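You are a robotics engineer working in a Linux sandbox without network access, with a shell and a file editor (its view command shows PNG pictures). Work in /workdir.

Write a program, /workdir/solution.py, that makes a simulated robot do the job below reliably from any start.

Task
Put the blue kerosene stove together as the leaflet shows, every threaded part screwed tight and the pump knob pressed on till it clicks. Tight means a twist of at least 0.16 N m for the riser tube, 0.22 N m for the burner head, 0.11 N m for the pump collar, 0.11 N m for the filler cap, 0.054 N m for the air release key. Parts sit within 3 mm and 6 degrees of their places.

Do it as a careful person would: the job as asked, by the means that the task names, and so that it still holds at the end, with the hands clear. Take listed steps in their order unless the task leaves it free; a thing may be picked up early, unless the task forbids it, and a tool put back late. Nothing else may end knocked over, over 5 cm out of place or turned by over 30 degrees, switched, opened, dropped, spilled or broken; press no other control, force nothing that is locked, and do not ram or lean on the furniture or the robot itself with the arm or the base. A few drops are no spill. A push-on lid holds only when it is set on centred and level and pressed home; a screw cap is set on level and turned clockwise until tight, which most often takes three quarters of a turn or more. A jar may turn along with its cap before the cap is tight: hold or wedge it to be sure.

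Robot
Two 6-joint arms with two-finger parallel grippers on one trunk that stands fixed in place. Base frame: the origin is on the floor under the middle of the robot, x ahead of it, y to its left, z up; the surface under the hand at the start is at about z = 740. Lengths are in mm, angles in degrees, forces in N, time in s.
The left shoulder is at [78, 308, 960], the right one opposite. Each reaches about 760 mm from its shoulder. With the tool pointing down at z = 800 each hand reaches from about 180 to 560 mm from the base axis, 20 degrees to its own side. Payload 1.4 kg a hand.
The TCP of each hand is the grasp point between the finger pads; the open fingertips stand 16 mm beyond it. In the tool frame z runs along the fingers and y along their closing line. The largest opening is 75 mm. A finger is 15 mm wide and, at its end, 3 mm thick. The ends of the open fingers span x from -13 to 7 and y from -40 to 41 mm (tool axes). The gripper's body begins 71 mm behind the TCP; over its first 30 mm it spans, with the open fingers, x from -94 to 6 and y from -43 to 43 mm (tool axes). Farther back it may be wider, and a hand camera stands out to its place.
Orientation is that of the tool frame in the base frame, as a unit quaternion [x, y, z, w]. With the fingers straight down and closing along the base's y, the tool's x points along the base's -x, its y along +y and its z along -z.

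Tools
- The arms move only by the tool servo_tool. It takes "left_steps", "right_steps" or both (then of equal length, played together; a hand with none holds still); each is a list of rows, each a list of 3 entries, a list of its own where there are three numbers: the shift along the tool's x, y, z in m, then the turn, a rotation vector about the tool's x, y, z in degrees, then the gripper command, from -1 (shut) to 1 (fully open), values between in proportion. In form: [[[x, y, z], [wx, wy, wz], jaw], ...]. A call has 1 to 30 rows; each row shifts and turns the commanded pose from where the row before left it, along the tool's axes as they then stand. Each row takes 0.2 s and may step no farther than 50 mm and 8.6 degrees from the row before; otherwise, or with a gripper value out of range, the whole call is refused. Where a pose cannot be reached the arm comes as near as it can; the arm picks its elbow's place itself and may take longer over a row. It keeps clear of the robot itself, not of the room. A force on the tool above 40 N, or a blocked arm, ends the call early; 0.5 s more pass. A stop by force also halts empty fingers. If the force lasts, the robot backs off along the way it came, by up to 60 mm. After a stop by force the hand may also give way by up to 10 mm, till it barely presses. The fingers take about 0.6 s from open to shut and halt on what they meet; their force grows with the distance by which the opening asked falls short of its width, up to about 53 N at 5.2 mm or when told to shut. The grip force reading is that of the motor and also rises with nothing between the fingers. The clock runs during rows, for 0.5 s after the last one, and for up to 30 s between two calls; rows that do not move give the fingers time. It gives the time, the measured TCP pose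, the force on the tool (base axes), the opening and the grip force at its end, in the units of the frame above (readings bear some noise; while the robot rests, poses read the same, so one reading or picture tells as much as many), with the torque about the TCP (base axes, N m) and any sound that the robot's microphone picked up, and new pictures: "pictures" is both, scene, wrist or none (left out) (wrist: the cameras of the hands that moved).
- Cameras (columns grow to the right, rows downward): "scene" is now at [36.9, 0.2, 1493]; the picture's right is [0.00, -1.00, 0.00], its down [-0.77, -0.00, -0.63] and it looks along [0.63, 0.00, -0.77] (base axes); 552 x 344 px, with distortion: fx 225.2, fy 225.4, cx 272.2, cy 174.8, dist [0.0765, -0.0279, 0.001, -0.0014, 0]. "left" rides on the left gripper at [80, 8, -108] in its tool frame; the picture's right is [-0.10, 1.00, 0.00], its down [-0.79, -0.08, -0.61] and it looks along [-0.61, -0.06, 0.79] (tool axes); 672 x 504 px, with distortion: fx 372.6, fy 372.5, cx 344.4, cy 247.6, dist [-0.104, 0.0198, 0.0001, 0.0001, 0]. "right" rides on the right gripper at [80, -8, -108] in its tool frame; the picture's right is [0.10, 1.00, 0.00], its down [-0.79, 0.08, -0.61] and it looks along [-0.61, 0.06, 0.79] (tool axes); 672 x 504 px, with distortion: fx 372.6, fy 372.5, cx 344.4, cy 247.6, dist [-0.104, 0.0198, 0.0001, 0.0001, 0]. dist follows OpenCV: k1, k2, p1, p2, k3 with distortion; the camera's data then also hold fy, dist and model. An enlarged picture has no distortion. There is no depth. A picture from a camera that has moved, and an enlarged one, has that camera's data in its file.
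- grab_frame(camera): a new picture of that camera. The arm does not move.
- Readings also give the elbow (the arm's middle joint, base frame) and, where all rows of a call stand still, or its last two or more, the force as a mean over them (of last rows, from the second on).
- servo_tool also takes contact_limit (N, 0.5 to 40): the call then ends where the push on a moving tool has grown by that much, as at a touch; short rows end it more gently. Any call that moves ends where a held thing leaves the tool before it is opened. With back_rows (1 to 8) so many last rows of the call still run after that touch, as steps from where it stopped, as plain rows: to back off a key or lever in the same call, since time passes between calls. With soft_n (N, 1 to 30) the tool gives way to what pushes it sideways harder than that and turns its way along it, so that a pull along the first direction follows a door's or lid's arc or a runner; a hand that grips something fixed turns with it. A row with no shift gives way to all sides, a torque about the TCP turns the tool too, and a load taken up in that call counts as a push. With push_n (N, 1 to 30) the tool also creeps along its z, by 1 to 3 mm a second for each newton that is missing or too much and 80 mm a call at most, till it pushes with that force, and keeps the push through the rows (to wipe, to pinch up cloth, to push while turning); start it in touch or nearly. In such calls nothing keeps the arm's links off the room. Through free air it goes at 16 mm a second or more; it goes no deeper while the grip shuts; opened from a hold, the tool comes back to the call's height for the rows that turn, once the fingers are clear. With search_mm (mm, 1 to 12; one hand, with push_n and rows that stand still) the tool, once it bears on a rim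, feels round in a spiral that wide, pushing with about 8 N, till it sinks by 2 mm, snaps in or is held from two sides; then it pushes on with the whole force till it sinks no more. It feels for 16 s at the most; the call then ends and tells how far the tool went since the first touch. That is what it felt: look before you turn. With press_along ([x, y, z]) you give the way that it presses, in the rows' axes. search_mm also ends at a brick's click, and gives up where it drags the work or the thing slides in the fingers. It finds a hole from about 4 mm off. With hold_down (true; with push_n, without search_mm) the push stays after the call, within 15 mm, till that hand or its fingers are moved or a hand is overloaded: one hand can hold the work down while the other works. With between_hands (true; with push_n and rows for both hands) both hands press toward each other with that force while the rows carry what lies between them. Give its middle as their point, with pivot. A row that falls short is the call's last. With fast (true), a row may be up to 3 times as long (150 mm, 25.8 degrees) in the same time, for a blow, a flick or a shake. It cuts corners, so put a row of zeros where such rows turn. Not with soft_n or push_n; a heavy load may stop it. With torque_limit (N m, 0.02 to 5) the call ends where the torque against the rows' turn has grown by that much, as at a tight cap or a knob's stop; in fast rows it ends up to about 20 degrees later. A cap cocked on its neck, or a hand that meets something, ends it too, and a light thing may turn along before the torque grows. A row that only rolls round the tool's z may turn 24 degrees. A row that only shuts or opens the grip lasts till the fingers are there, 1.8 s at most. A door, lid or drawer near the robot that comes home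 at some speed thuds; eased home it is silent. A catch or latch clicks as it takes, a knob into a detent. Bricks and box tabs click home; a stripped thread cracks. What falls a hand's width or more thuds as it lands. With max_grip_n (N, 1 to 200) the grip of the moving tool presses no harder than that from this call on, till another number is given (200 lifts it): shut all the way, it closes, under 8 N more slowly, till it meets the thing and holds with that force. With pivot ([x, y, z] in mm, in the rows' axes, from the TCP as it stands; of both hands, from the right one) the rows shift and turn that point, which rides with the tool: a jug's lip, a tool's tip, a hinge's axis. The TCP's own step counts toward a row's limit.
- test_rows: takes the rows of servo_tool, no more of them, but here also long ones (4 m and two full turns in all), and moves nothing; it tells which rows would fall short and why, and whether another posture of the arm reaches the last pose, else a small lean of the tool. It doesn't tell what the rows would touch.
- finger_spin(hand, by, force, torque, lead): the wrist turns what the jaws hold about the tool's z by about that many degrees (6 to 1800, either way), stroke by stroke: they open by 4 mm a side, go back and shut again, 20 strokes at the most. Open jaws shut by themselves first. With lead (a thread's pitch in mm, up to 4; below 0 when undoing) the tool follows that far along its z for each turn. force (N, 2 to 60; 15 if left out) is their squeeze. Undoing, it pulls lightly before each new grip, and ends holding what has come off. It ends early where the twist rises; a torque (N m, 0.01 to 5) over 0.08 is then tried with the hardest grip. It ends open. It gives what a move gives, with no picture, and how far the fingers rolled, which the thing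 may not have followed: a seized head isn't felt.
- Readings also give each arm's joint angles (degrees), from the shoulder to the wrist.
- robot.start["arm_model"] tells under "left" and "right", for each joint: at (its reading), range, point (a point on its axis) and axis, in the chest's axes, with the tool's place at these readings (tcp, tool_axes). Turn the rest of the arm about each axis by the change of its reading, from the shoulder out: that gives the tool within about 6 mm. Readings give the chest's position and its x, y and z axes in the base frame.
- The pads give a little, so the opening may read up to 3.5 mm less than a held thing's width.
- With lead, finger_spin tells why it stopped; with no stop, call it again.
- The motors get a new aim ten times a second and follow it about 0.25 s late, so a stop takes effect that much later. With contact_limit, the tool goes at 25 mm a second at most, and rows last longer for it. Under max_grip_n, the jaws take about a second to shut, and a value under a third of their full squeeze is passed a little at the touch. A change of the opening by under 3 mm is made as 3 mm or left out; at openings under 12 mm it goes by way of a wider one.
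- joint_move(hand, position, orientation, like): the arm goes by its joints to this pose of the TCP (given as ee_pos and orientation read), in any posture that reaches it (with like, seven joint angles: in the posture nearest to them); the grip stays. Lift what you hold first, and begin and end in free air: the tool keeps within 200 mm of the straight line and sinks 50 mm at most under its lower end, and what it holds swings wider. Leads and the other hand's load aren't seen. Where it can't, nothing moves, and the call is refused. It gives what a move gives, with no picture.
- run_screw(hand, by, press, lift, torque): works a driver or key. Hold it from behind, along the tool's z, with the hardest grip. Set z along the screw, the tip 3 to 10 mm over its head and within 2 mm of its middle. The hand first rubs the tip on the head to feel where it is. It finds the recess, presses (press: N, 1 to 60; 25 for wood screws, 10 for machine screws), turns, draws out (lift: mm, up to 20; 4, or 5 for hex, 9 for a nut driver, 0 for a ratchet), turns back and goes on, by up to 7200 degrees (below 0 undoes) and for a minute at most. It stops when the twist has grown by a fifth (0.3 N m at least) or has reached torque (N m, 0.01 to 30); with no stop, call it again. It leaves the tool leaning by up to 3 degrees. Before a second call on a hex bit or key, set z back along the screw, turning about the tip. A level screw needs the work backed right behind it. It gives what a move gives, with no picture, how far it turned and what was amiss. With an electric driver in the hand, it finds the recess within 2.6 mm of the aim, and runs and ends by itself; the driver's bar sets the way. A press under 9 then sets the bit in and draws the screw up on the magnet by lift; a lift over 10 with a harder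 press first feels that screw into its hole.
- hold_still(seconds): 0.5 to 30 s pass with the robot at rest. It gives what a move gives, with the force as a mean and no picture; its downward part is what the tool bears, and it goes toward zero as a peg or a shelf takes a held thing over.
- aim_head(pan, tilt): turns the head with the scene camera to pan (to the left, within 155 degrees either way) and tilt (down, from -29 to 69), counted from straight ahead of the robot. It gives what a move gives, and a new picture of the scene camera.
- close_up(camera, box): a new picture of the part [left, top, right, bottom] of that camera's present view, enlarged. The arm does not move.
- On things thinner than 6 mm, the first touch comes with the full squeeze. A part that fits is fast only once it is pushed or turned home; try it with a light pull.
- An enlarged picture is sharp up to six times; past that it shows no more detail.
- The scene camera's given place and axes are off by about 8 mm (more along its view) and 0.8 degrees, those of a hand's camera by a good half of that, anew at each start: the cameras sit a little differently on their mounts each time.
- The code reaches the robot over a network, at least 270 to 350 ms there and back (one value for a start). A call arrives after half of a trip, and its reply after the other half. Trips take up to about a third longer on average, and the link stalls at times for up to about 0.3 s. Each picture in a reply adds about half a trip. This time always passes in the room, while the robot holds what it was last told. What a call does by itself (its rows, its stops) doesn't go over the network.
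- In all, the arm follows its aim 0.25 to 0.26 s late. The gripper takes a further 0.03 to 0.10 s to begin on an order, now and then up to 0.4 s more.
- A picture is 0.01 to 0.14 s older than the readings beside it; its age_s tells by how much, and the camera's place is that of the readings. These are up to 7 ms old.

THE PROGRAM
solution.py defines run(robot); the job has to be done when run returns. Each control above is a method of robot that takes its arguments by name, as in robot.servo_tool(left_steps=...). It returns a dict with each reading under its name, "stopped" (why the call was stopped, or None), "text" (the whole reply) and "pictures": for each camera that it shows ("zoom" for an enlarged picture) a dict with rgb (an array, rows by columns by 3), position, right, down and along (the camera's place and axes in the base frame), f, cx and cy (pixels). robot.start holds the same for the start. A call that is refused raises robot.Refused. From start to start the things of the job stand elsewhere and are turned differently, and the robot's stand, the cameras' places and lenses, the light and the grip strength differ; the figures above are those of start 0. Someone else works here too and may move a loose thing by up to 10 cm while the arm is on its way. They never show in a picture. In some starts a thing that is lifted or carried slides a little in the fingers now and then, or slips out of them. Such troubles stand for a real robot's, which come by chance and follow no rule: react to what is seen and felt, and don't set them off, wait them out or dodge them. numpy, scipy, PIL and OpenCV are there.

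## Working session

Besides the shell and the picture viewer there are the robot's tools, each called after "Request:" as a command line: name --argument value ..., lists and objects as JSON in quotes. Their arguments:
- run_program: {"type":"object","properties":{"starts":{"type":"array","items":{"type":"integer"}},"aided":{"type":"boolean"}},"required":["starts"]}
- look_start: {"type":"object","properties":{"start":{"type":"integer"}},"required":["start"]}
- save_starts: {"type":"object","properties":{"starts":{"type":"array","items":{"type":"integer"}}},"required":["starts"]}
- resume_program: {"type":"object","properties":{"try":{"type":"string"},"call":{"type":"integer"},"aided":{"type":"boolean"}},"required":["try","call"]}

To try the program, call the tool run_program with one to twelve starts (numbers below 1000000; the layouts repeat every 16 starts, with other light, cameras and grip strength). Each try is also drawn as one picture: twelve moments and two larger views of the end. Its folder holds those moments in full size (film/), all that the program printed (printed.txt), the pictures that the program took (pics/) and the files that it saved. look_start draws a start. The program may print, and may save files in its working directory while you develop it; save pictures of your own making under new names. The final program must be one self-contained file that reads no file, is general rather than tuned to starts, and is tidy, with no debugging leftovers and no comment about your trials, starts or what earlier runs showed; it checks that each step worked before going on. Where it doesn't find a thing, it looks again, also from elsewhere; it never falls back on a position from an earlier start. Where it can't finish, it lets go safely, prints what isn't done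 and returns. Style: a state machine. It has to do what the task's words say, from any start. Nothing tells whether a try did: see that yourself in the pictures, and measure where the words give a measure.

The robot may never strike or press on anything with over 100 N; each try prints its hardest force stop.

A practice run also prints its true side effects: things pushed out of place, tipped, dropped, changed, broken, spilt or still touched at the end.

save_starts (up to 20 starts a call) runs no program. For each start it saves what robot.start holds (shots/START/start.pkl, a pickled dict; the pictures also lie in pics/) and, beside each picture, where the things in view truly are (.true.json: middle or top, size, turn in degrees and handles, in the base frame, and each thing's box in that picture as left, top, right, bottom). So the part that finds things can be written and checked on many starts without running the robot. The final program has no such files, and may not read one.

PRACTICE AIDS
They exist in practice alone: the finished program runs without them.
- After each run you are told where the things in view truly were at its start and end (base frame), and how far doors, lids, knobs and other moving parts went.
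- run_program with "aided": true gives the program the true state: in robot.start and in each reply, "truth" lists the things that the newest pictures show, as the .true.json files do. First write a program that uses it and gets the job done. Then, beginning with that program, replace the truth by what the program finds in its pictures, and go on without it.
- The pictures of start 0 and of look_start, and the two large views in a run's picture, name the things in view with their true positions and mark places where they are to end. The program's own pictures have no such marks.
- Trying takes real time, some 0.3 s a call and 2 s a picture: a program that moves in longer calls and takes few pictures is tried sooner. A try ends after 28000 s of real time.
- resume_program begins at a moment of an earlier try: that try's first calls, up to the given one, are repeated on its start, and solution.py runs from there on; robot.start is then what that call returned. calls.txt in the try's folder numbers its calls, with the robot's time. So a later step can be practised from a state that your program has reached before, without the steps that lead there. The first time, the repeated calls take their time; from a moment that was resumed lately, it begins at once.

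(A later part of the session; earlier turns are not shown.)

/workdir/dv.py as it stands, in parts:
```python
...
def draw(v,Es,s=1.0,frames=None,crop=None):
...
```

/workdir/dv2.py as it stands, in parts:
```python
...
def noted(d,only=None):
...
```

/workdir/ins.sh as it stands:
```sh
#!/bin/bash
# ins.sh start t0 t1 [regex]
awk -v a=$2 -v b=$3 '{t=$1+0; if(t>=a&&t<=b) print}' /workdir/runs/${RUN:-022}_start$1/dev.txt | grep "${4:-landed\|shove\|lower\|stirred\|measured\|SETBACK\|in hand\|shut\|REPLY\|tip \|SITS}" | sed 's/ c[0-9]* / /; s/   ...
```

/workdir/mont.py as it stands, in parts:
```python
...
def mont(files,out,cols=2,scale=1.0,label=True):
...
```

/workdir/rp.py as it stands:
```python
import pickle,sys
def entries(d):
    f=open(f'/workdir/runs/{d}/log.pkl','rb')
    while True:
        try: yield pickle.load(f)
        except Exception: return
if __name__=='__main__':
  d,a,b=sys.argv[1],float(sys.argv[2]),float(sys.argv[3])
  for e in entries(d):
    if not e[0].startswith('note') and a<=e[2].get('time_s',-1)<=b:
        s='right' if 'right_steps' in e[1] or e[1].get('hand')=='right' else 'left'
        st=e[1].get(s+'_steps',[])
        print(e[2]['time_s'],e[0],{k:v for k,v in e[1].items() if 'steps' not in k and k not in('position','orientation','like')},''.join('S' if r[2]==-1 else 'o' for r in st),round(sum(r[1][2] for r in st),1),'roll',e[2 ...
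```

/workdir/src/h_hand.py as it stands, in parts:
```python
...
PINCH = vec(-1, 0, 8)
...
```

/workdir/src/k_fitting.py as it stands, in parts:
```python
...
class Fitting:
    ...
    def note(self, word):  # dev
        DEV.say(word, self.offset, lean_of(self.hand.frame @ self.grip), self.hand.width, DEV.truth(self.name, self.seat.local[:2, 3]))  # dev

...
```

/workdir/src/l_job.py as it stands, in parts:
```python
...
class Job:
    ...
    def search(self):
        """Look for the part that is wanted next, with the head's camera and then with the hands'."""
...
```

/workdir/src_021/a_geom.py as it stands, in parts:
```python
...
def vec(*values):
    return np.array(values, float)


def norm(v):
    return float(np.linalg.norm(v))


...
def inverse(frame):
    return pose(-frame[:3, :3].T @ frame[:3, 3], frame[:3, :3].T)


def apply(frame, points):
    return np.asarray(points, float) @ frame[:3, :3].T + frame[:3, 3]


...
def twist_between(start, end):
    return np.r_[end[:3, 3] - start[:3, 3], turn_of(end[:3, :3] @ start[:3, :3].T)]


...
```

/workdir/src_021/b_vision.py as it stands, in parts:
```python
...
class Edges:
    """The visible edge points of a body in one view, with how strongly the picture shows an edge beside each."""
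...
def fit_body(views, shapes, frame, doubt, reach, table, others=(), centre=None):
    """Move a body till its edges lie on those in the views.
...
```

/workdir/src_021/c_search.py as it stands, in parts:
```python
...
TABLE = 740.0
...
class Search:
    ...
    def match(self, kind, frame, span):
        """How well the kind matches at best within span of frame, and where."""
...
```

```bash
cd /workdir; W=220 ./ins.sh 401 270 300 . ; python3 rp.py 022_start401 280 300; echo; W=220 ./ins.sh 403 215 330 . ; python3 rp.py 022_start403 225 242; python3 rp.py 022_start403 290 306
```

```text
283s p29 refresh ((p knob .86 20) (er cap .98 17))
283s p29 sight outer burner cap 6 [.46 -.10 -.16 -.12 -.08 0] 1 74
283s p29 before right outer burner cap 28 6 [-16.6 -2.1 0 0 0 0]
290s p29 place_at ([-3.6 -.31 -4.4] [-3.8 .05 -3.4] [-.66 .81 1.0])
292s p29 shut 39.6 [-.58 .94 .99] (T [310.7 269.7] 0 28 -13 0)
294s p29 REPLY servo_tool {'stopped': 'stopped in row 7 (right hand): the held thing left the tool; the commanded pose is now the measured one', 'stopped in row 7 (right hand)': 'the held thing left the tool; the command
295s p29 SETBACK Trouble('the fingers stand at 0 mm instead of 41.4')
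295s p29 STATE recover
282.9 servo_tool {'fast': True} oooooooooooooooo -36.3 roll 6.0 w 67.1 0.0 F [-8.6, -0.9, 0.7]  
285.8 servo_tool {'fast': False} oooo -0.7 roll 5.8 w 67.1 0.0 F [7.0, 1.0, -1.8]  
287.8 servo_tool {'fast': False} oooooo -0.1 roll 5.5 w 67.1 0.0 F [-12.5, -1.4, 1.7]  
289.0 servo_tool {} oo 0.9 roll 5.7 w 67.1 0.0 F [1.8, 0.7, 2.9]  
290.2 servo_tool {} oo -0.0 roll 5.7 w 67.1 0.1 F [1.3, -0.6, 3.4]  
291.7 servo_tool {} SS 0.0 roll 5.7 w 39.6 50.1 F [-1.7, -0.9, 4.4]  
294.2 servo_tool {'fast': False} SSSSSSS 0.1 roll 5.8 w 0.0 26.3 F [-1.0, 0.0, -0.7]  stopped in row 7 (right hand): the held thing left the tool; the comma
295.2 joint_move {'hand': 'right'}  0 roll 5.7 w 0.0 26.0 F [-3.5, 0.1, -0.6]  
296.2 servo_tool {'max_grip_n': 200} o 0.0 roll -2.1 w 75.0 0.0 F [-0.1, 1.0, -0.5]  
297.8 servo_tool {} Soo 0.1 roll 5.7 w 22.0 0.0 F [2.5, 1.1, 0.4]  
299.8 servo_tool {'fast': False} oooooo -0.2 roll 5.7 w 22.0 0.0 F [-1.3, 0.0, -3.7]  

224s p26 refresh ((p knob .93 6) (er cap .99 5))
224s p26 sight outer burner cap 6 [-.93 -.05 .83 -.07 -.11 -.05] 1 68
224s p26 before right outer burner cap 20 -4.1 [-4.8 2.2 0 0 0 0]
231s p26 place_at ([-.59 1.1 -6.2] [-1.4 .54 .92])
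233s p26 shut 39.3 [-2.2 .62 .74] (T [259.4 264.4] 0 28 -3 0)
238s p26 REPLY servo_tool {'stopped': 'stopped in row 5 (right hand): the held thing left the tool; the commanded pose is now the measured one', 'stopped in row 5 (right hand)': 'the held thing left the tool; the command
239s p26 SETBACK Trouble('the fingers stand at 0 mm instead of 41.4')
239s p26 STATE recover
245s p26 STATE lay_out
253s p27 refresh ((er cap .95 6))
253s p27 sight filler cap 6 [2.6 1.6 -2.7 -.26 .31 -.16] 1 37
253s p27 before left filler cap 20 -.43 [-1.1 -4.8 0 0 0 0]
263s p27 place_at ([10.3 7.1 3.7] [8.5 3.4 3.3] [-7.3 -2.7 -.24] [-1.2 -3.8 .47] [2.6 .19 2.6])
266s p27 shut 32 [2.6 1.5 2.9] (T [-443.6 110.9] 0 24 -18 0)
280s p27 put filler cap [438.1 -78.8 740.0] ((T [124.1 110.2] 0 24 -98 0))
280s p27 STATE lay_out
280s p27 STATE fetch
280s p27 ===== riser tube
293s p28 refresh ((er cap .97 8) (collar .91 16) (r tube .97 8) (r head .94 5))
293s p28 sight riser tube 6 [.97 -.07 -.88 .01 .14 .81] 1 72
293s p28 before right riser tube 0 13 [-4.7 5.8 0 0 0 9.8]
299s p28 place_at ([.76 .80 .57])
301s p28 shut 24.8 [.40 .76 .77] (T [356.6 -20.1] 0 58 -132 1)
304s p28 REPLY servo_tool {'stopped': 'stopped in row 8 (right hand): the held thing left the tool; the commanded pose is now the measured one', 'stopped in row 8 (right hand)': 'the held thing left the tool; the command
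305s p28 SETBACK Trouble('the fingers stand at 0 mm instead of 25.4')
305s p28 STATE recover
311s p28 STATE fetch
311s p28 ===== riser tube
311s p28 STATE search
227.0 servo_tool {'fast': False} ooo 1.4 roll -3.8 w 67.7 0.1 F [-1.5, -0.8, 3.3]  
229.4 servo_tool {'fast': False} ooooooo 0.0 roll -3.8 w 67.7 0.0 F [-9.6, -2.4, 2.2]  
230.7 servo_tool {} oo 0.3 roll -3.4 w 67.7 0.0 F [-7.5, -1.6, 2.4]  
232.8 servo_tool {} SS 0.0 roll -3.3 w 39.3 51.7 F [-9.0, -2.3, 1.8]  
235.1 servo_tool {'fast': False} SSSSSSS -0.8 roll -3.6 w 39.3 52.2 F [11.8, 3.3, -2.2]  
237.9 servo_tool {'fast': True} SSSSSSSSSSSS 36.6 roll 2.8 w 0.0 38.1 F [0.0, 0.1, 0.3]  stopped in row 5 (right hand): the held thing left the tool; the comma
239.0 joint_move {'hand': 'right'}  0 roll 2.8 w 0.0 37.9 F [0.6, 0.0, -0.1]  
240.1 servo_tool {'max_grip_n': 200} o 0.0 roll -1.9 w 74.9 0.0 F [-0.5, -0.1, 0.4]  
241.7 servo_tool {} Soo 0.2 roll 2.8 w 22.1 0.0 F [2.5, 0.6, -0.6]  
292.6 servo_tool {'fast': True} ooooooooo -19.8 roll 13.0 w 51.2 0.0 F [-1.5, -0.7, 1.5]  
296.5 servo_tool {'fast': False} ooooo -11.1 roll 6.2 w 51.2 0.0 F [5.1, -0.2, -1.4]  
299.1 servo_tool {'fast': False} oooooooo -0.4 roll 5.9 w 51.2 0.0 F [-0.1, -0.9, 3.4]  
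300.8 servo_tool {} SS 0.0 roll 5.8 w 24.8 51.9 F [-0.9, -0.4, 4.9]  
303.6 servo_tool {'fast': False} SSSSSSSS 2.6 roll 6.1 w 0.0 40.6 F [-0.6, -0.5, 0.0]  stopped in row 8 (right hand): the held thing left the tool; the comma
304.7 joint_move {'hand': 'right'}  0 roll 6.0 w 0.0 40.3 F [-1.2, 0.9, -1.0]  
305.8 servo_tool {'max_grip_n': 200} o 0.0 roll -1.6 w 53.1 0.2 F [0.1, 0.5, -0.1]  
```

```bash
cd /workdir; cat > slips.py <<'E'
import glob,sys,os,numpy as np
from rp import entries
for d in sorted(glob.glob('runs/'+sys.argv[1])):
    n=os.path.basename(d)
    if not os.path.exists(d+'/log.pkl'): continue
    E=[e for e in entries(n) if not e[0].startswith('note')]
    grips=0; tg={}
    for i,e in enumerate(E):
        r=e[2]
        for s in('left','right'):
            st=e[1].get(s+'_steps')
            if st and all(x[2]==-1 for x in st) and len(st)==2 and not any(st[0][0]) and r[s+'_grip_width']>2: tg[s]=(r['time_s'],np.array(r[s+'_ee_pos']),r.get('truth')); grips+=1
        if 'left the tool' in (r.get('stopped') or ''):
            s='left' if 'left hand' in r['stopped'] else 'right'
            t0,p0,T0=tg.get(s,(0,np.zeros(3),None))
            p=np.array(r[s+'_ee_pos'])
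            what=''
            if T0:
                a=min((t for t in T0 if t['name'] not in('stove tank','rack')),key=lambda t:np.linalg.norm(np.array(t['centre'])-p0))
                L=[t for e2 in E[i+2:i+4] for t in e2[2].get('truth',[]) if t['name']==a['name']]
                b=min(L,key=lambda t:np.linalg.norm(np.array(t['centre'])-p)) if L else None
                what=(a['name'],a['centre'],b and (b['centre'],b['foot_top_z'],b['tilt']))
            print(n,r['time_s'],s,'dt',round(r['time_s']-t0,1),'moved',(p-p0).round(),what)
    print('  ',n,'grips',grips,'t',E[-1][2].get('time_s'))
E
python3 slips.py '0[12][0-9]_*' | awk '/^   /{g+=$3; next} {print} END{print g}'
```

```text
017_start208 707.5 right dt 62.5 moved [-108.  357.   97.] ('burner head', [435.0, -327.0, 763.0], ([321.0, 44.0, 844.0], [821.0, 867.0], 0))
017_start218 592.4 right dt 184.1 moved [-159.  388.  103.] ('burner head', [489.0, -317.0, 763.0], ([347.0, 53.0, 843.0], [820.0, 866.0], 0))
018_start304 436.6 right dt 63.2 moved [ 17. -20.  -5.] ('burner head', [324.0, 41.0, 846.0], ([324.0, 41.0, 841.0], [818.0, 864.0], 0))
018_start308 263.2 right dt 54.1 moved [-0. -0. -7.] ('riser tube', [338.0, 40.0, 803.0], ([337.0, 40.0, 799.0], [770.0, 827.0], 0))
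018_start308 305.6 left dt 10.7 moved [ 2. -6. -7.] ('riser tube', [337.0, 40.0, 799.0], ([338.0, 41.0, 799.0], [770.0, 827.0], 0))
018_start309 379.4 right dt 11.4 moved [  7. -17.  -1.] ('pump collar', [355.0, -123.0, 859.0], ([355.0, -123.0, 859.0], [851.0, 866.0], 0))
021_start320 535.5 right dt 89.6 moved [-106.  341.   78.] ('burner head', [435.0, -327.0, 763.0], ([307.0, 45.0, 841.0], [818.0, 864.0], 0))
021_start323 855.1 right dt 158.7 moved [-125.  292.  112.] ('pump collar', [514.0, -388.0, 748.0], None)
021_start324 198.6 left dt 2.5 moved [-16.  -9.  44.] ('filler cap', [411.0, 466.0, 752.0], ([404.0, 463.0, 752.0], [740.0, 764.0], 0))
021_start324 570.5 right dt 92.2 moved [-152.  423.   94.] ('burner head', [469.0, -372.0, 763.0], ([329.0, 42.0, 841.0], [818.0, 864.0], 0))
021_start325 381.0 right dt 81.4 moved [-207.  -24.  108.] ('filler cap', [464.0, -100.0, 752.0], ([290.0, -124.0, 858.0], [846.0, 870.0], 0))
021_start325 580.6 right dt 112.5 moved [-39. 351. 110.] ('pump collar', [409.0, -465.0, 748.0], ([350.0, -122.0, 859.0], [851.0, 866.0], 0))
021_start325 619.1 right dt 4.3 moved [  2. -20.   0.] ('pump collar', [350.0, -122.0, 859.0], ([350.0, -122.0, 859.0], [851.0, 866.0], 0))
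021_start329 372.1 right dt 92.4 moved [-137.  -24.  108.] ('filler cap', [456.0, -82.0, 752.0], ([298.0, -118.0, 858.0], [846.0, 870.0], 0))
021_start329 401.9 right dt 11.3 moved [ 20. -15.   0.] ('filler cap', [298.0, -118.0, 858.0], ([298.0, -118.0, 858.0], [846.0, 870.0], 0))
021_start329 666.7 right dt 181.0 moved [-135.  266.  122.] ('pump collar', [530.0, -355.0, 748.0], ([368.0, -108.0, 889.0], [866.0, 912.0], 68))
021_start330 184.1 right dt 4.8 moved [ -72. -153.   60.] ('outer burner cap', [629.0, -232.0, 754.0], ([594.0, -305.0, 754.0], [740.0, 768.0], 0))
021_start330 541.0 right dt 85.7 moved [-150.  369.   90.] ('burner head', [488.0, -316.0, 763.0], ([329.0, 54.0, 841.0], [818.0, 864.0], 0))
021_start331 737.3 right dt 159.8 moved [-62. 122. 113.] ('pump collar', [443.0, -238.0, 748.0], ([361.0, -120.0, 859.0], [851.0, 866.0], 0))
022_start400 960.9 left dt 2.2 moved [ 5.  4. 43.] ('stove leg', [309.0, 109.0, 827.0], ([314.0, 107.0, 827.0], [749.0, 904.0], 1))
022_start400 1568.7 right dt 187.7 moved [-180.  201.  117.] ('pump collar', [526.0, -306.0, 748.0], ([338.0, -122.0, 859.0], [851.0, 866.0], 0))
022_start401 294.2 right dt 2.5 moved [-22.  -2.  35.] ('outer burner cap', [623.0, -232.0, 754.0], ([604.0, -233.0, 754.0], [740.0, 768.0], 0))
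022_start401 726.5 right dt 174.1 moved [-60. 341. 106.] ('burner head', [380.0, -266.0, 763.0], ([334.0, 62.0, 842.0], [801.0, 882.0], 51))
022_start403 237.9 right dt 5.1 moved [ -61. -185.   60.] ('outer burner cap', [614.0, -203.0, 754.0], ([593.0, -218.0, 754.0], [740.0, 768.0], 180))
022_start403 303.6 right dt 2.8 moved [ 3. -0. 65.] ('riser tube', [335.0, -315.0, 769.0], ([377.0, -332.0, 753.0], [739.0, 766.0], 91))
022_start409 93.1 right dt 2.6 moved [ 1. -1. 46.] ('priming cup', [356.0, -140.0, 747.0], ([357.0, -139.0, 746.0], [740.0, 753.0], 0))
022_start409 663.2 right dt 5.9 moved [  36. -125.   90.] ('priming cup', [319.0, -206.0, 747.0], ([334.0, -276.0, 746.0], [740.0, 753.0], 0))
022_start409 1968.0 left dt 2.7 moved [-0. -0. 38.] ('stove leg', [453.0, 320.0, 827.0], ([454.0, 321.0, 827.0], [749.0, 904.0], 2))
022_start414 328.6 right dt 2.6 moved [-3.  2. 52.] ('riser tube', [298.0, -403.0, 769.0], ([293.0, -401.0, 785.0], [756.0, 814.0], 1))
783
```

```bash
cd /workdir; python3 -c "import mujoco" 2>&1 | tail -1; W=110 ./ins.sh 401 555 730 'landed\|shove\|lower\|measured\|tip \|VERD\|stroke'
```

```text
555s p41 tip 6 0 [-.60 -.80 0] [53.5 44.1 66.9 58 1.6 5.8] (-120 90)
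561s p43 measured [-8.9 .13 19.3] 4.1 49.3 (T [.71 -9.5] 94 146 10 5)
573s p43 landed [-3.5 -3.4 6.8] 5.7 49.3 (T [5.1 -2.7] 83 137 9 7)
575s p43 shove 1 .11 0 -.14 (T [5.1 -2.7] 83 137 9 7)
578s p43 shove 2 .59 -.02 -.11 (T [5.1 -2.7] 83 137 9 7)
580s p43 shove 3.1 .77 .16 -.47 (T [4.1 -2.6] 83 137 9 7)
582s p43 shove 4.5 1.2 -.65 -.26 (T [4.1 -1.6] 83 137 9 7)
584s p43 shove 5.8 13.1 -1.3 -.96 (T [-1.7 2.7] 83 134 9 5)
598s p43 landed [-4.8 -1.6 8.1] 5.8 49.3 (T [5.9 -6.7] 84 139 9 8)
600s p43 shove 1 .10 -.38 -.04 (T [5.9 -5.7] 84 139 9 8)
602s p43 shove 2 .23 -.38 -.23 (T [5.9 -5.7] 84 139 9 9)
605s p43 shove 3.1 .44 -.67 -.14 (T [5.9 -5.7] 84 139 9 9)
607s p43 shove 4.5 1.2 -.68 -.18 (T [5.9 -5.7] 84 139 9 8)
609s p43 shove 5.8 24.4 -1.8 -2.1 (T [-10.3 9.1] 82 136 9 8)
618s p43 landed [-2.7 -3.2 8.4] 6.3 49.3 (T [8 -4.8] 83 141 9 12)
621s p43 shove 1 .14 -.04 -.67 (T [8 -4.8] 83 141 9 12)
623s p43 shove 2 .56 -.34 -.49 (T [8 -4.8] 83 141 9 12)
625s p43 shove 3.1 .97 -.36 -.51 (T [8 -4.8] 83 141 9 12)
627s p43 shove 4.5 2.2 -.67 -.42 (T [7 -3.8] 83 141 9 12)
630s p43 lower 3 2.5 [-1.3 -.76 7.8] .94 49.3 (T [4.1 -1.6] 80 145 9 19)
630s p43 VERDICT burner head False truly False
634s p45 measured [2.7 -1.8 14.5] 3.5 49.3 (T [6.1 -1.7] 96 155 9 12)
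649s p45 landed [-3.5 -4.3 -1.0] 4.5 49.1 (T [7.8 -7.8] 82 140 9 11)
651s p45 lower 3 2.5 [-6 -4.6 -6.1] 2.1 49.1 (T [5.9 -6.7] 75 139 9 17)
651s p45 VERDICT burner head False truly False
664s p45 landed [-4.1 -5 -.28] 4.9 49.1 (T [8.8 -8.9] 83 140 9 10)
666s p45 lower 3 2.5 [-4.9 -6 -6.4] 2.2 49.1 (T [6.9 -6.8] 74 139 9 17)
666s p45 VERDICT burner head False truly False
677s p45 landed [-5.5 -5.5 -.65] 4.1 49.1 (T [9.7 -9.9] 82 140 9 11)
679s p45 lower 3 2.5 [-5.7 -5.5 -5.9] 2 49.1 (T [6.9 -6.8] 75 139 9 17)
679s p45 VERDICT burner head False truly False
690s p45 landed [-3.1 -3.9 .90] 5 49.1 (T [7.8 -8.8] 84 141 9 10)
692s p45 lower 3 2.5 [-4.9 -5.9 -6.4] 2.2 49.1 (T [6.9 -6.8] 74 139 9 17)
692s p45 VERDICT burner head False truly False
696s p47 measured [2.1 1 25.7] 5.9 49.1 (T [4 -4.6] 108 165 8 9)
713s p47 landed [-5.9 -2.6 .57] 4.6 49.1 (T [6.6 -11.8] 83 142 8 11)
715s p47 lower 3 2.5 [-2.8 .94 -.46] .96 49.1 (T [.97 -4.5] 81 144 9 16)
715s p47 VERDICT burner head True truly False
718s p47 stroke 90 h -0.5 tw 0.25 lag [0. 0. 0.] [-1.9 -2.7 -3.7] .78 49.5 (T [-5.3 -10.2] 77 139 -81 15)
726s p47 REPLY servo_tool {'stopped': 'stopped in row 22 (right hand): the held thing left the tool; the comma
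728s p47 stroke 150 h -0.7 tw 0.00 lag [0. 0. 0.] [-3.9 -1.2 8.3] .19 15.2 (T [-2.9 -1.3] 61 142 -34 51)
```

```bash
cd /workdir; cat > shv.py <<'E'
import glob,sys,re,collections
out=collections.defaultdict(list)
for d in sorted(glob.glob('runs/'+sys.argv[1])):
    name=None; cur=None
    for l in open(d+'/dev.txt'):
        m=re.match(r'(\d+)s c(\d+) p(\d+) (.*)',l)
        if not m: continue
        s=m[4].strip()
        if s.startswith('====='): name=s[6:]
        elif s.startswith('landed'):
            v=re.search(r'\[(.*?)\]',s)[1].split(); cur=[f"{d[-3:]} {m[1]:>4} L{float(v[2]):.1f}"]; out[name].append(cur)
        elif s.startswith('shove') and cur:
            w=s.split(); cur.append(f"{float(w[2]):.1f}/{float(w[4]):.1f}")
        elif s.startswith('VERDICT') and cur: cur.append('=> '+s.split()[-3][0]+s.split()[-1][0])
for k in sys.argv[2:]:
    for n,L in out.items():
        if k in n:
            print('##',n)
            for c in L: print(' '.join(c).replace('-0.','-.').replace(' 0.',' .'))
E
python3 shv.py '022_*' riser head cup inner key
```

```text
## riser tube
400  299 L8.9 5.3/-.4 5.8/-.5 6.0/-.6 6.5/-.5 => TT
401  371 L9.3 .2/-.2 .7/-.2 4.1/-2.4 => TT
402  360 L8.6 2.7/-.6 3.9/-.5 4.2/-.6 4.6/-.6 => FF
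402  375 L8.3 .3/-.5 .5/-.5 4.0/-.5 4.4/-.4 => FF
402  395 L9.6 -.3/-1.3 -.1/-1.4 .4/-1.3 2.1/-1.0 39.2/2.8
402  422 L8.8 .3/-.1 2.5/-.2 2.9/-.2 3.6/0.0 => FF
402  440 L8.4 .5/0.1 4.8/-.1 5.1/-.0 5.6/0.0 => FF
402  459 L8.5 .1/-.1 .8/-.0 5.2/-.0 5.8/-.0 => FF
402  477 L9.6 3.2/-.6 3.4/-.7 4.0/-.6 4.3/-.6 => FF
402  504 L8.6 .6/-.1 1.1/0.0 2.0/0.1 4.1/0.5 => FF
402  523 L9.4 6.5/-.1 7.0/0.0 7.5/0.0 8.9/0.3 => FF
402  549 L9.0 1.8/-.1 2.1/-.1 2.8/-.3 3.4/-.1 => FF
402  572 L8.2 .6/-.1 6.3/0.1 6.5/0.1 7.0/0.2 => FF
402  603 L11.3 7.9/-.3 13.0/-.4
402  629 L10.7 2.8/-1.8 3.0/-1.9 3.2/-1.9 3.6/-1.8 => FF
402  655 L11.0 7.6/-.6 8.1/-.6 8.5/-.5 9.5/-.3 => FF
402  679 L9.5 3.9/-.3 4.1/-.3 4.3/-.3 4.7/-.3 => TT
404  300 L8.9 .4/-.1 .8/0.0 4.9/-1.5 5.3/-1.6 => TT
407  375 L8.4 .4/-.0 2.6/-.2 2.9/-.1 3.2/-.1 => FF
407  395 L8.2 .6/-.1 .9/0.1 4.9/-.1 5.2/-.1 => FF
407  415 L8.7 .2/-.1 .4/-.1 3.3/-.2 3.7/-.2 => FF
407  443 L7.8 .7/0.1 3.2/-.1 3.5/-.1 4.1/-.0 => FF
407  463 L7.7 .4/-.2 5.1/-.2 5.4/-.2 5.8/-.3 => FF
407  484 L7.9 .6/-.1 1.3/-.1 5.2/-.6 5.6/-.5 => FF
407  506 L7.6 .3/-.0 4.6/-.3 4.8/-.4 5.2/-.3 => FF
407  535 L8.3 .5/0.1 .3/-.0 .7/0.2 7.6/1.0 => FF
407  556 L8.2 .4/-.1 .6/-.1 1.2/-.1 5.7/-.2 => TT
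409  300 L9.6 .7/-.1 1.3/-.1 5.6/-.2 5.9/-.2 => FF
409  323 L9.4 .3/0.0 1.2/0.0 5.8/-.2 6.2/-.3 => FF
409  343 L10.6 -.2/-.9 -.1/-.9 .1/-.8 1.3/-.7 11.6/0.7
409  368 L9.0 2.9/-.1 3.2/-.2 3.5/-.4 4.0/-.4 => FF
409  384 L9.2 .1/0.0 .3/0.1 5.3/-.1 5.7/-.2 => FF
409  404 L9.6 .0/-.3 .2/-.2 .9/-.2 6.9/-.3 => FF
409  424 L9.2 3.2/-.2 3.3/-.2 3.7/-.1 3.9/-.1 => FF
409  450 L9.2 .1/-.0 .1/-.1 .1/-.1 1.3/0.1 2.7/0.1 => FF
409  474 L12.1 1.5/-3.1 => TF
411  364 L8.7 .6/0.0 .9/-.1 1.4/-.1 3.1/-.0 => FF
411  386 L8.8 .6/0.0 1.0/0.0 6.2/-.1 6.4/-.1 => TT
412  308 L9.0 .6/-.1 3.7/-1.6 4.1/-1.7 4.7/-2.1 => TT
413  303 L8.2 .2/0.1 .1/0.1 3.8/0.0 4.2/0.0 => FF
413  321 L9.7 1.9/-1.2 2.1/-1.4 2.6/-1.5 3.0/-1.4 => TT
414  404 L8.0 .2/-.0 .4/0.1 4.2/-2.0 => TT
## burner head
400  464 L7.7 1.1/-.4 1.7/-.3 2.8/-.2 3.6/-.2 => TT
401  573 L6.8 .1/-.1 .6/-.1 .8/-.5 1.2/-.3 13.1/-1.0
401  598 L8.1 .1/-.0 .2/-.2 .4/-.1 1.2/-.2 24.4/-2.1
401  618 L8.4 .1/-.7 .6/-.5 1.0/-.5 2.2/-.4 => FF
401  649 L-1.0 => FF
401  664 L-.3 => FF
401  677 L-.7 => FF
401  690 L0.9 => FF
401  713 L0.6 => TF
402  907 L6.7 .5/-.4 1.9/-.3 2.3/-.2 6.4/-2.0 => TT
404  478 L9.1 .7/-.1 1.4/-.2 6.1/-2.6 => TT
407  779 L6.3 .6/-.5 1.0/-.3 4.0/-1.7 6.0/-1.9 => TT
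409  918 L7.4 .3/-.2 .8/-.2 1.1/-.2 2.0/-.3 5.1/-.6 => TT
411  581 L7.6 .5/-.1 .9/-.2 1.4/-.2 4.6/-.5 => TT
412  495 L7.3 .7/-.1 1.1/0.0 3.4/-.2 4.0/-.3 => TT
413  604 L7.2 .9/-.6 2.3/-.4 3.3/-.7 4.7/-.8 => TT
## priming cup
400  419 L11.6 .3/-.2 2.9/-2.6 => TT
401  497 L11.6 .4/0.0 4.3/-1.7 4.5/-1.8 5.0/-1.7 => FF
401  519 L11.2 .0/-.3 4.5/-1.7 4.9/-1.9 5.3/-2.1 => TT
402  852 L12.0 1.2/-1.7 1.7/-9.6 => TT
404  427 L9.5 5.3/-.5 5.5/-.7 5.8/-.8 6.5/-.6 => TT
407  700 L4.7 => TT
409  754 L7.5 6.0/-.7 13.2/-1.4
409  770 L7.7 6.9/-1.2 11.7/-2.7
409  828 L8.8 4.3/-.5 9.2/-1.1 17.4/-2.2
409  854 L11.8 .5/-.0 4.4/-.4 4.9/-.9 5.4/-1.0 => TT
411  519 L11.0 .1/0.0 .4/0.1 4.1/-.5 4.5/-.5 => TT
412  440 L10.3 9.0/-4.6 => TF
413  447 L8.2 7.7/-2.0 12.9/-2.6
413  459 L11.1 7.2/-1.6 13.4/-2.6
413  470 L10.7 5.6/-3.3 => TF
413  494 L7.9 8.2/-3.2 => FF
413  507 L7.5 6.0/-1.2 13.4/-1.9
413  521 L8.7 5.8/-3.8 => FF
413  548 L9.8 2.0/-3.8 => TT
414  556 L9.3 7.3/-.7 12.4/-1.1
414  574 L8.3 6.1/-1.8 11.8/-3.2
414  593 L5.2 => TF
414  625 L7.0 6.0/-3.8 => TF
## inner burner cap
400  613 L11.2 .4/0.0 4.1/-.7 4.4/-.8 5.0/-.9 => TT
402 1056 L8.3 2.5/-3.0 => TT
404  617 L11.0 .2/0.0 5.7/-.8 6.0/-.8 6.0/-1.0 => TT
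407  957 L10.7 .1/-.0 4.2/-.8 4.8/-3.3 => TT
409 1079 L9.1 3.1/-4.3 => TT
411  732 L9.4 3.2/-3.4 => TT
412  662 L9.4 3.6/-3.9 => TT
413  806 L11.6 1.9/-1.8 3.5/-3.8 => TT
## air release key
400 1157 L4.7 1.3/0.2 1.7/0.2 2.7/0.2 6.5/0.0 => TT
403  654 L5.3 .6/-.7 1.1/-.6 2.1/-.5 5.8/-.5 => TT
404 1237 L4.5 .3/-.2 .6/-.2 .8/-.2 1.9/-.2 7.4/-.4 => TT
407 1493 L5.2 .3/0.0 .7/0.0 1.2/0.1 6.7/-.0 => TT
411 1418 L3.6 .1/-.1 .3/-.0 1.0/0.2 6.7/0.0 => TT
```

```bash
cd /workdir; W=110 ./ins.sh 413 409 560 'landed\|shove\|lower\|measured\|tip \|VERD\|stroke\|in hand\|shut\|stirr\|SITS'; echo;  W=110 ./ins.sh 414 489 670 'landed\|shove\|lower\|measured\|tip \|VERD\|stroke\|in hand\|shut\|stirr\|SITS'
```

```text
409s p32 SITS riser tube [-.30 -.48 -.66 -.35 -.10 1.8] .98 175 (T [.18 -.44] 30 87 45 0)
426s p33 shut 46.5 [.58 .95 -.77] (T [257.9 63.2] 0 13 34 0)
428s p33 tip 10 0 [-.60 -.80 0] [54.4 38.5 82.4 48.6 -.30 -4.4] (-120 90)
434s p35 in hand [-2.1 .51 3.1 .44 -.35 -.12] .67 249
434s p35 in hand [-5.4 .71 7.2 -.04 -6.9 -.02] .89 244
434s p35 in hand [-1 .35 1.7 .26 1.2 -.02] .60 257
434s p35 in hand [-2.5 .57 3.7 .60 -1.1 -.16] .71 248
434s p35 in hand [-.74 .15 1.3 .58 1.5 -.01] .59 256
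434s p35 in hand [-2.9 .62 4.2 .66 -1.7 -.21] .77 243
434s p35 measured [-2.3 10.1 20.8] 16.6 46.5 (T [-4.1 -5.2] 98 122 112 10)
447s p35 landed [-2.9 -3 8.2] 9 46.5 (T [7 -4.8] 90 106 112 3)
449s p35 shove 1 7.7 -.13 -2 (T [1.2 -.49] 87 104 112 5)
451s p35 shove 2 12.9 -.29 -2.6 (T [-2.7 2.7] 86 104 112 6)
459s p35 landed [-2.5 -1.3 11.1] 9.3 46.5 (T [6 -4.7] 93 109 112 3)
461s p35 shove 1 7.2 -.04 -1.6 (T [.18 -.44] 91 108 112 5)
462s p35 shove 2 13.4 .46 -2.6 (T [-4.7 2.8] 89 108 112 6)
470s p35 landed [-1.9 -2.7 10.7] 9.3 46.5 (T [8 -3.9] 92 108 112 3)
472s p35 shove 1 5.6 .10 -3.3 (T [3.2 -.59] 89 105 112 4)
475s p35 lower 2 2.5 [2.4 4.3 2.9] .78 46.5 (T [-1.7 2.7] 84 103 112 6)
475s p35 VERDICT priming cup True truly False
476s p35 lower 0 1.5 [3.8 5.5 2.7] 1 46.5 (T [-7.5 6.0] 83 103 112 6)
479s p35 tip 10 0 [-.60 -.80 0] [54.7 44.1 71.5 60.8 -1.3 -4.2] (-120 90)
482s p37 in hand [.40 .06 -1.6 .36 -.42 .27] .80 257
482s p37 measured [5 5.7 40.8] 13.1 46.5 (T [-1.7 1.7] 118 141 112 9)
494s p37 landed [-2.1 -3.3 7.9] 8.8 46.5 (T [6 -4.7] 88 106 113 5)
496s p37 shove 1 8.2 .18 -3.2 (T [.18 -.44] 83 104 113 7)
498s p37 lower 2 2.5 [6.6 10.7 4.0] 1.8 46.5 (T [-9.5 6.1] 86 101 113 2)
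498s p37 VERDICT priming cup False truly False
507s p37 landed [-3.2 -1.9 7.5] 8.8 46.2 (T [4.9 -5.7] 88 106 113 5)
509s p37 shove 1 6 -.08 -1.2 (T [.08 -2.4] 86 105 113 6)
511s p37 shove 2 13.4 .07 -1.9 (T [-5.7 2.9] 84 106 113 7)
521s p37 landed [-1.9 -3 8.7] 8.9 46.2 (T [6 -4.7] 89 107 113 5)
524s p37 shove 1 5.8 -.12 -3.8 (T [2.2 -.54] 84 104 113 6)
526s p37 lower 2 2.5 [6.3 7.5 3.7] 1.8 46.2 (T [-5.5 5.9] 85 101 113 2)
526s p37 VERDICT priming cup False truly False
530s p39 in hand [3.9 -.65 -8.4 .36 3 .29] .84 258
530s p39 measured [-1.1 -4 37.3] 6.3 46.2 (T [4.1 -2.6] 110 129 113 5)
548s p39 landed [-1.6 -1.2 9.8] 9.6 46.2 (T [1.1 -2.5] 81 104 113 9)
550s p39 shove 1 2 -.04 -3.8 (T [.13 -1.4] 77 100 113 9)
553s p39 lower 2 2.5 [.26 -.21 1.5] .80 46.2 (T [-.81 -.38] 77 92 113 2)
553s p39 VERDICT priming cup True truly True
555s p39 lower 0 1.5 [.10 .02 -1.1] .50 46.2 (T [-.81 -.38] 75 89 113 1)

489s p40 SITS riser tube [-.43 -.37 -.48 -.13 .05 1.7] .99 182 (T [.18 -.44] 30 87 45 0)
509s p41 shut 48.3 [2.1 .15 -1.5] (T [297.7 249.3] 0 13 -9 0)
530s p42 shut 47.9 [-1.1 -.04 -1.3] (T [211.8 157.7] 0 13 11 0)
533s p42 tip 10 0 [-.61 -.79 0] [52.8 37.7 83.5 44 2 2.4] (-120 90)
538s p44 in hand [-1.1 .15 2.3 .64 1.9 -.11] .60 236
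538s p44 in hand [-6 .76 8.7 .30 -6.8 -.09] .84 252
538s p44 in hand [-.48 -.21 1.3 1.4 2.6 -.28] .56 239
538s p44 in hand [-2.4 .53 4.1 .43 .24 -.12] .67 240
538s p44 in hand [-.32 -.38 1 1.9 2.6 -.41] .58 242
538s p44 in hand [-3.4 .67 5.4 .55 -1.2 -.16] .72 238
538s p44 measured [-1.6 7.2 19.1] 16.3 47.9 (T [-2.1 -5.3] 97 119 39 10)
556s p44 landed [-3.1 -2.8 9.3] 9.2 47.9 (T [7.9 -5.8] 90 107 37 3)
558s p44 shove 1 7.3 -.23 -.65 (T [3.2 -.59] 89 107 37 4)
560s p44 shove 2 12.4 -.02 -1.1 (T [-.66 2.6] 87 107 37 5)
574s p44 landed [-3.1 -3 8.3] 9.4 47.9 (T [7.9 -5.8] 89 106 36 4)
576s p44 shove 1 6.1 -.26 -1.8 (T [4.1 -1.6] 86 105 36 5)
578s p44 shove 2 11.8 -.85 -3.2 (T [.29 1.6] 84 104 36 6)
593s p44 landed [-1.5 -6.3 5.2] 8.5 47.9 (T [11 -4.0] 86 102 36 4)
596s p44 lower 2 2.5 [2.2 -5.2 4.4] .98 47.9 (T [10.4 3.0] 85 105 36 8)
596s p44 VERDICT priming cup True truly False
597s p44 lower 0 1.5 [1.5 -.20 5.1] .28 47.9 (T [10.4 3.0] 85 104 36 7)
600s p44 stirred [-.29 -2.4 5.1] .54 47.9 (T [10.3 1.0] 85 104 37 7)
604s p44 tip 10 0 [-.61 -.79 0] [52.3 42.9 73 56.1 3 2.0] (-120 90)
607s p46 in hand [-.24 -.02 .24 -.15 -.51 -.05] .84 253
607s p46 measured [2.2 -8.2 34.0] 10.8 47.9 (T [13.1 -2.1] 116 133 37 4)
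625s p46 landed [-2.5 -5 7.0] 9.7 47.9 (T [8.9 -5.9] 89 106 36 5)
627s p46 shove 1 6 -.01 -3.8 (T [5.1 -2.7] 84 103 36 5)
630s p46 lower 2 2.5 [4.8 -2 2.3] .25 47.9 (T [4.4 4.3] 84 104 37 7)
630s p46 VERDICT priming cup True truly False
631s p46 lower 0 1.5 [2.7 .26 3.3] .32 47.9 (T [4.4 4.3] 84 104 37 7)
634s p46 stirred [-.54 -2.3 3.0] .18 47.9 (T [6.3 2.2] 85 104 37 7)
641s p48 SITS priming cup [-.40 .89 4.7 -2.5 -1.9 1.8] .09 221 (T [24.9 31.3] 10 23 -39 0)
641s p48 SITS priming cup [-1.4 .92 14 -1.8 1.6 -2.2] .20 259 (T [24.9 31.3] 10 23 -39 0)
648s p50 SITS priming cup [.15 -.33 -1.3 -.33 -.36 -2.2] .01 150 (T [24.9 31.3] 10 23 -39 0)
648s p50 SITS priming cup [-1.2 -.28 14 -.45 -3 .75] .13 177 (T [24.9 31.3] 10 23 -39 0)
657s p52 SITS priming cup [.56 .47 .45 -2.9 -.30 5.7] .03 153 (T [24.9 31.3] 10 23 -39 0)
657s p52 SITS priming cup [-1.3 .57 14.8 .77 -1.5 .40] .11 182 (T [24.9 31.3] 10 23 -39 0)
```

```bash
cd /workdir; cat dv2.py; cat ih.py | head -40; sed -n 1,400p src/b_vision.py | sed -n 150,310p
```

```text
from dv import *
from k_fitting import *
import pickle,glob
KINDS={k.name:k for k in list(globals().values()) if isinstance(k,Kind)}
def loadd(d):
    out=[]
    with open(glob.glob(f'/workdir/runs/{d}')[0]+'/log.pkl','rb') as f:
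        while True:
            try: out.append(pickle.load(f))
            except EOFError: return out
def noted(d,only=None):
    "views with the notes that follow them, by picture number"
    out={}; last=None; state=None
    for n,k,r in loadd(d):
        if 'truth' in r: state=r
        for c,p in r.get('pictures',{}).items(): last=p
        if n=='note:view' and (only is None or last['n'] in only):
            v=View(rgb(last)); v.frame=k['frame']; v.note=k; v.state=state; v.n=last['n']
            v.gripper=[(gripper_shapes(k['width']),k['tool'])] if k.get('tool') is not None else []
            v.things=[Thing(KINDS[a],b) for a,b in k['things']]; out[last['n']]=v
    return out
def overlay(v,things=None,s=1.0,crop=None,grip=True):
    things=v.things if things is None else things
    Es=[Edges(v,t.kind.shapes,t.frame,v.gripper+[(o.kind.shapes,o.frame) for o in things if o is not t],TABLE,4) for t in things]
    if grip and v.gripper: Es.append(Edges(v,finger_shapes(v.note['width']),v.note['tool'],[(o.kind.shapes,o.frame) for o in things],TABLE,4))
    return draw(v,Es,s,crop=crop)
def side(ims,name='a',cols=None):
    cols=cols or len(ims); H=max(i.shape[0] for i in ims); W=max(i.shape[1] for i in ims)
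    ims=[cv2.copyMakeBorder(i,0,H-i.shape[0],0,W-i.shape[1],0) for i in ims]; ims+=[ims[0]*0]*(-len(ims)%cols)
    cv2.imwrite(f'/workdir/v/{name}.png',np.vstack([np.hstack(ims[i:i+cols]) for i in range(0,len(ims),cols)]))
"in-hand fits offline: python3 ih.py run:zoompic ..."
import sys; from dv2 import *
ims=[]
for a in sys.argv[1:]:
  d,ps=a.split(':')
  for n in map(int,ps.split(',')):
    V=noted(d,[n-1,n]); w,v=V[n-1],V[n]; T=v.note['tool']; part=min((t for t in v.things if t.kind.holds),key=lambda t:min(norm(apply(t.frame,h[:3,3])-T[:3,3]) for h,_ in t.kind.holds))
    oth=v.gripper+[(t.kind.shapes,t.frame) for t in v.things if t is not part]; ax=block_diag(T[:3,:3],T[:3,:3])
    f=fit_body([w,v],part.kind.shapes,part.frame,ax@np.diag(vec(2,.7,2,.8,2,1.5)**2)@ax.T,6,TABLE,oth,apply(T,PINCH))
    print(d[-3:],n,part.kind.name,twist_between(inverse(T)@part.frame,inverse(T)@f.frame),round(f.support,2),f.count)
    E=Edges(v,part.kind.shapes,f.frame,oth,TABLE,4,9); v.rgb=np.clip(v.rgb*min(2.2,130/np.median(v.rgb.mean(2)+20)),0,255).astype(np.uint8)
    c=(E.pixels.min(0)+E.pixels.max(0))/2; r=np.ptp(E.pixels,axis=0).max()/2+14; s=175/r; im=draw(v,[E],s)
    ims.append(cv2.getRectSubPix(im,(350,350),tuple(c*s)))
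mont(ims,'/workdir/v/a.png',4,1)

class Loft:
    """A convex shape with flat faces between two rings of corners, anticlockwise seen from the top."""

    def __init__(self, bottom, top, material, uprights=True):
        self.bottom, self.top = np.array(bottom, float), np.array(top, float)
        self.material, self.uprights = material, uprights
        sides = unit(np.cross(np.roll(self.top, -1, 0) - self.top, self.top - self.bottom))
        axis = unit(np.cross(self.top, np.roll(self.top, -1, 0)).sum(0))
        self.normals = np.vstack([sides, axis, -axis])
        self.offsets = np.r_[(sides * self.top).sum(1), self.top[0] @ axis, -self.bottom[0] @ axis]
        corners = np.vstack([self.bottom, self.top])
        self.middle = corners.mean(0)
        self.reach = np.linalg.norm(corners - self.middle, axis=1).max()

    def moved(self, frame):
        return Loft(apply(frame, self.bottom), apply(frame, self.top), self.material, self.uprights)

    def edges(self, eye, step):
        lines = [(ring[i - 1], ring[i]) for ring in (self.bottom, self.top) for i in range(len(ring))]
        lines += list(zip(self.bottom, self.top)) if self.uprights else []
        points, tangents = [], []
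        for start, end in lines:
            along = spread(norm(end - start), step)
            points.append(start + along[:, None] * (end - start))
            tangents.append(np.tile(unit(end - start), (len(along), 1)))
        return np.concatenate(points), np.concatenate(tangents)

    def depth(self, eye, rays):
        closing = rays @ self.normals.T
        t = (self.offsets - self.normals @ eye) / closing
        enter, leave = np.where(closing < 0, t, 0).max(1), np.where(closing >= 0, t, np.inf).min(1)
        return np.where(enter < leave, enter, np.inf)


def rectangle(x, y, z):
    return [(x[0], y[0], z), (x[1], y[0], z), (x[1], y[1], z), (x[0], y[1], z)]


def prism(outline, low, high, material, frame=np.eye(4), uprights=True):
    rings = (apply(frame, [(x, y, z) for x, y, *_ in outline]) for z in (low, high))
    return Loft(*rings, material, uprights)


def block(x, y, z, material, frame=np.eye(4)):
    return prism(rectangle(x, y, 0), z[0], z[1], material, frame)


def cast(scene, eye, rays, table):
    """Depth and material of what the rays meet first; scene is a list of (shapes, frame)."""
    with np.errstate(all='ignore'):
        depth = np.where(rays[:, 2] < 0, (table - eye[2]) / rays[:, 2], np.inf)
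        material = np.where(np.isfinite(depth), WOOD, NOTHING)
        for shapes, frame in scene:
            local_eye, local_rays = apply(inverse(frame), eye), rays @ frame[:3, :3]
            for shape in shapes:
                gap = shape.middle - local_eye
                near = np.flatnonzero(gap @ gap - (local_rays @ gap) ** 2 <= shape.reach ** 2)
                if len(near):
                    found = shape.depth(local_eye, local_rays[near])
                    closer = found < depth[near]
                    depth[near[closer]], material[near[closer]] = found[closer], shape.material
    return depth, material


class Edges:
    """The visible edge points of a body in one view, with how strongly the picture shows an edge beside each."""

    def __init__(self, view, shapes, frame, others, table, span, spacing=5.0):
        self.view = view
        eye = apply(inverse(frame), view.eye)
        parts = [s.edges(eye, max(spacing * norm(s.middle - eye) / view.focal[0], 0.3)) for s in shapes]
        local, tangents = (np.concatenate(column) for column in zip(*parts))
        points, tangents = apply(frame, local), tangents @ frame[:3, :3].T
        pixels = view.project(points)
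        index = np.flatnonzero(view.holds(pixels, 3) & ((points - view.eye) @ view.frame[:3, 2] > 20))
        scene = [(shapes, frame)] + others
        sight = points[index] - view.eye
        depth, _ = cast(scene, view.eye, unit(sight), table - 0.5)
        self.index = index = index[depth > np.linalg.norm(sight, axis=1) - 0.5]
        self.local, self.pixels = local[index], pixels[index]
        along = unit(view.project(points[index] + 0.2 * tangents[index]) - self.pixels)
        self.normals = np.c_[-along[:, 1], along[:, 0]]
        self.offsets = np.arange(-span, span + 0.01, 0.5 if span <= 8 else 1.0)
        self.strength = np.zeros((len(index), len(self.offsets)))
        self.outline = np.zeros(len(index), bool)
        if len(index):
            before, after = (cast(scene, view.eye, view.rays(self.pixels + side * self.normals), table)[1]
                             for side in (-1.5, 1.5))
            self.measure(along, before, after)

    def measure(self, along, before, after):
        line = self.pixels[:, None] + self.offsets[:, None] * self.normals[:, None]
        colours = sum(sample(self.view.smooth, line + shift * along[:, None]) for shift in (-1.5, 0, 1.5)) / 3
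        step = self.offsets[1] - self.offsets[0]
        light = np.linalg.norm(colours, axis=2).mean(1, keepdims=True) + 25
        change = np.linalg.norm(np.gradient(colours, step, axis=1), axis=2) / light
        expected = np.nan_to_num(TONES[after] - TONES[before])
        contrast = expected ** 2 @ TONE_WEIGHTS
        self.outline = contrast > 0.02
        share = (np.gradient(tones_of(colours), step, axis=1) * (expected * TONE_WEIGHTS)[:, None]).sum(2)
        share = np.maximum(share, 0) / np.maximum(contrast, 0.02)[:, None]
        directed = np.maximum(np.cbrt(change * share ** 2) * 0.7, 0.35 * change)
        self.strength = np.where(self.outline[:, None], directed, 0.5 * change)
        self.strength *= self.view.holds(line, 1)

    def shift(self, frame):
        """How far the points of the body at frame have moved across their edges, in pixels."""
        return ((self.view.project(apply(frame, self.local)) - self.pixels) * self.normals).sum(1)

    def targets(self, shift, blur):
        """Where each edge lies in the picture, looking about blur pixels around shift, and the trust in it."""
        window = np.exp(-0.5 * ((self.offsets - shift[:, None]) / blur) ** 2)
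        peak = (self.strength * window).argmax(1)
        near = np.exp(-0.5 * ((self.offsets - self.offsets[peak, None]) / 1.5) ** 2) * self.strength ** 3 + 1e-15
        target = (near * self.offsets).sum(1) / near.sum(1)
        height = self.strength[np.arange(len(peak)), peak]
        return target, height ** 2 / (height ** 2 + 0.04 ** 2) * np.exp(-0.5 * ((target - shift) / blur) ** 2)


class Fit:
    """Result of fitting a body: its frame, how well each freedom is known, and the share of its outline seen."""

    def __init__(self, frame, centre, information, support, count):
        self.frame, self.centre, self.information = frame, centre, information
        self.support, self.count = support, count


def fit_body(views, shapes, frame, doubt, reach, table, others=(), centre=None):
    """Move a body till its edges lie on those in the views.

    doubt holds the spread of the six freedoms about the first guess, reach is how far off it may be (mm).
    """
    first = frame
    centre = frame[:3, 3] if centre is None else centre
    prior = np.diag(1 / np.maximum(np.array(doubt, float), 1e-3) ** 2) if np.ndim(doubt) == 1 else np.linalg.inv(doubt)
    scales = [view.focal[0] / norm(centre - view.eye) for view in views]
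    steps = [nudged(np.eye(4), 0.01 * axis, centre) for axis in np.eye(6)]
    while True:
        last = reach * max(scales) < 5
        blurs = [max(reach * scale * 0.6, 2.0) for scale in scales]
        sets = [Edges(view, shapes, frame, list(others), table, min(2.2 * blur + 1, 70), 5 if last else 7)
                for view, blur in zip(views, blurs)]
        for narrowing in (1.0, 0.85, 0.7, 0.6, 0.6):
            information, pull, seen, count = np.zeros((6, 6)), np.zeros(6), 0.0, 0
            for edges, blur in zip(sets, blurs):
                if not len(edges.pixels):
                    continue
                shift = edges.shift(frame)
                target, trust = edges.targets(shift, blur * narrowing)
                slopes = np.array([edges.shift(step @ frame) - shift for step in steps]).T / 0.01
                weight = trust * np.where(edges.outline, 1.0, 0.4) / (blur * narrowing) ** 2
                information += slopes.T @ (slopes * weight[:, None])
                pull += slopes.T @ (weight * (target - shift))
                seen, count = seen + (trust[edges.outline] > 0.25).sum(), count + edges.outline.sum()
            gone = twist_between(pose(centre), frame @ inverse(first) @ pose(centre))
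            frame = nudged(frame, np.linalg.solve(information + prior, pull - prior @ gone), centre)
        if last:
            return Fit(frame, centre, information, seen / max(count, 1), count)
        reach *= 0.4
```

```bash
cd /workdir; cat > ih2.py <<'E'
"in-hand pictures with the noted pose (green) and the wide fit: python3 ih2.py run:zoompic ..."
import sys; from dv2 import *
ims=[]
for a in sys.argv[1:]:
  d,ps=a.split(':')
  for n in map(int,ps.split(',')):
    V=noted(d,[n-1,n]); w,v=V[n-1],V[n]; T=v.note['tool']; part=min((t for t in v.things if t.kind.holds),key=lambda t:min(norm(apply(t.frame,h[:3,3])-T[:3,3]) for h,_ in t.kind.holds))
    oth=v.gripper+[(t.kind.shapes,t.frame) for t in v.things if t is not part]; ax=block_diag(T[:3,:3],T[:3,:3])
    raw=v.rgb.copy()
    for sp,re in ((None,0),((2,.7,2,.6,.8,1.5),6),((5,1,5,1,7,2),14)):
        f=fit_body([w,v],part.kind.shapes,part.frame,ax@np.diag(vec(*(sp or (.01,)*6))**2)@ax.T,re or 1,TABLE,oth,apply(T,PINCH))
        print(d[-3:],n,part.kind.name,twist_between(inverse(T)@part.frame,inverse(T)@f.frame),round(f.support,2),f.count)
        E=Edges(v,part.kind.shapes,f.frame,oth,TABLE,4,9)
        if sp is None: c=(E.pixels.min(0)+E.pixels.max(0))/2; r=np.ptp(E.pixels,axis=0).max()/2+24; s=240/r
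        im=draw(v,[E] if sp else [],s)
        ims.append(cv2.getRectSubPix(im,(480,480),tuple(c*s)))
mont(ims,'/workdir/v/a.png',3,1)
E
python3 ih2.py 022_start413:35 022_start414:44
```

```text
413 35 priming cup [ 0.  0.  0. -0.  0. -0.] 0.37 256
413 35 priming cup [-2.06  0.51  3.08  0.44 -0.35 -0.12] 0.67 249
413 35 priming cup [-5.43  0.71  7.22 -0.04 -6.88 -0.02] 0.89 244
414 44 priming cup [-0.01 -0.   -0.01  0.   -0.   -0.  ] 0.35 253
414 44 priming cup [-1.12  0.15  2.32  0.64  1.92 -0.11] 0.6 236
414 44 priming cup [-6.05  0.76  8.69  0.3  -6.76 -0.09] 0.84 252
```

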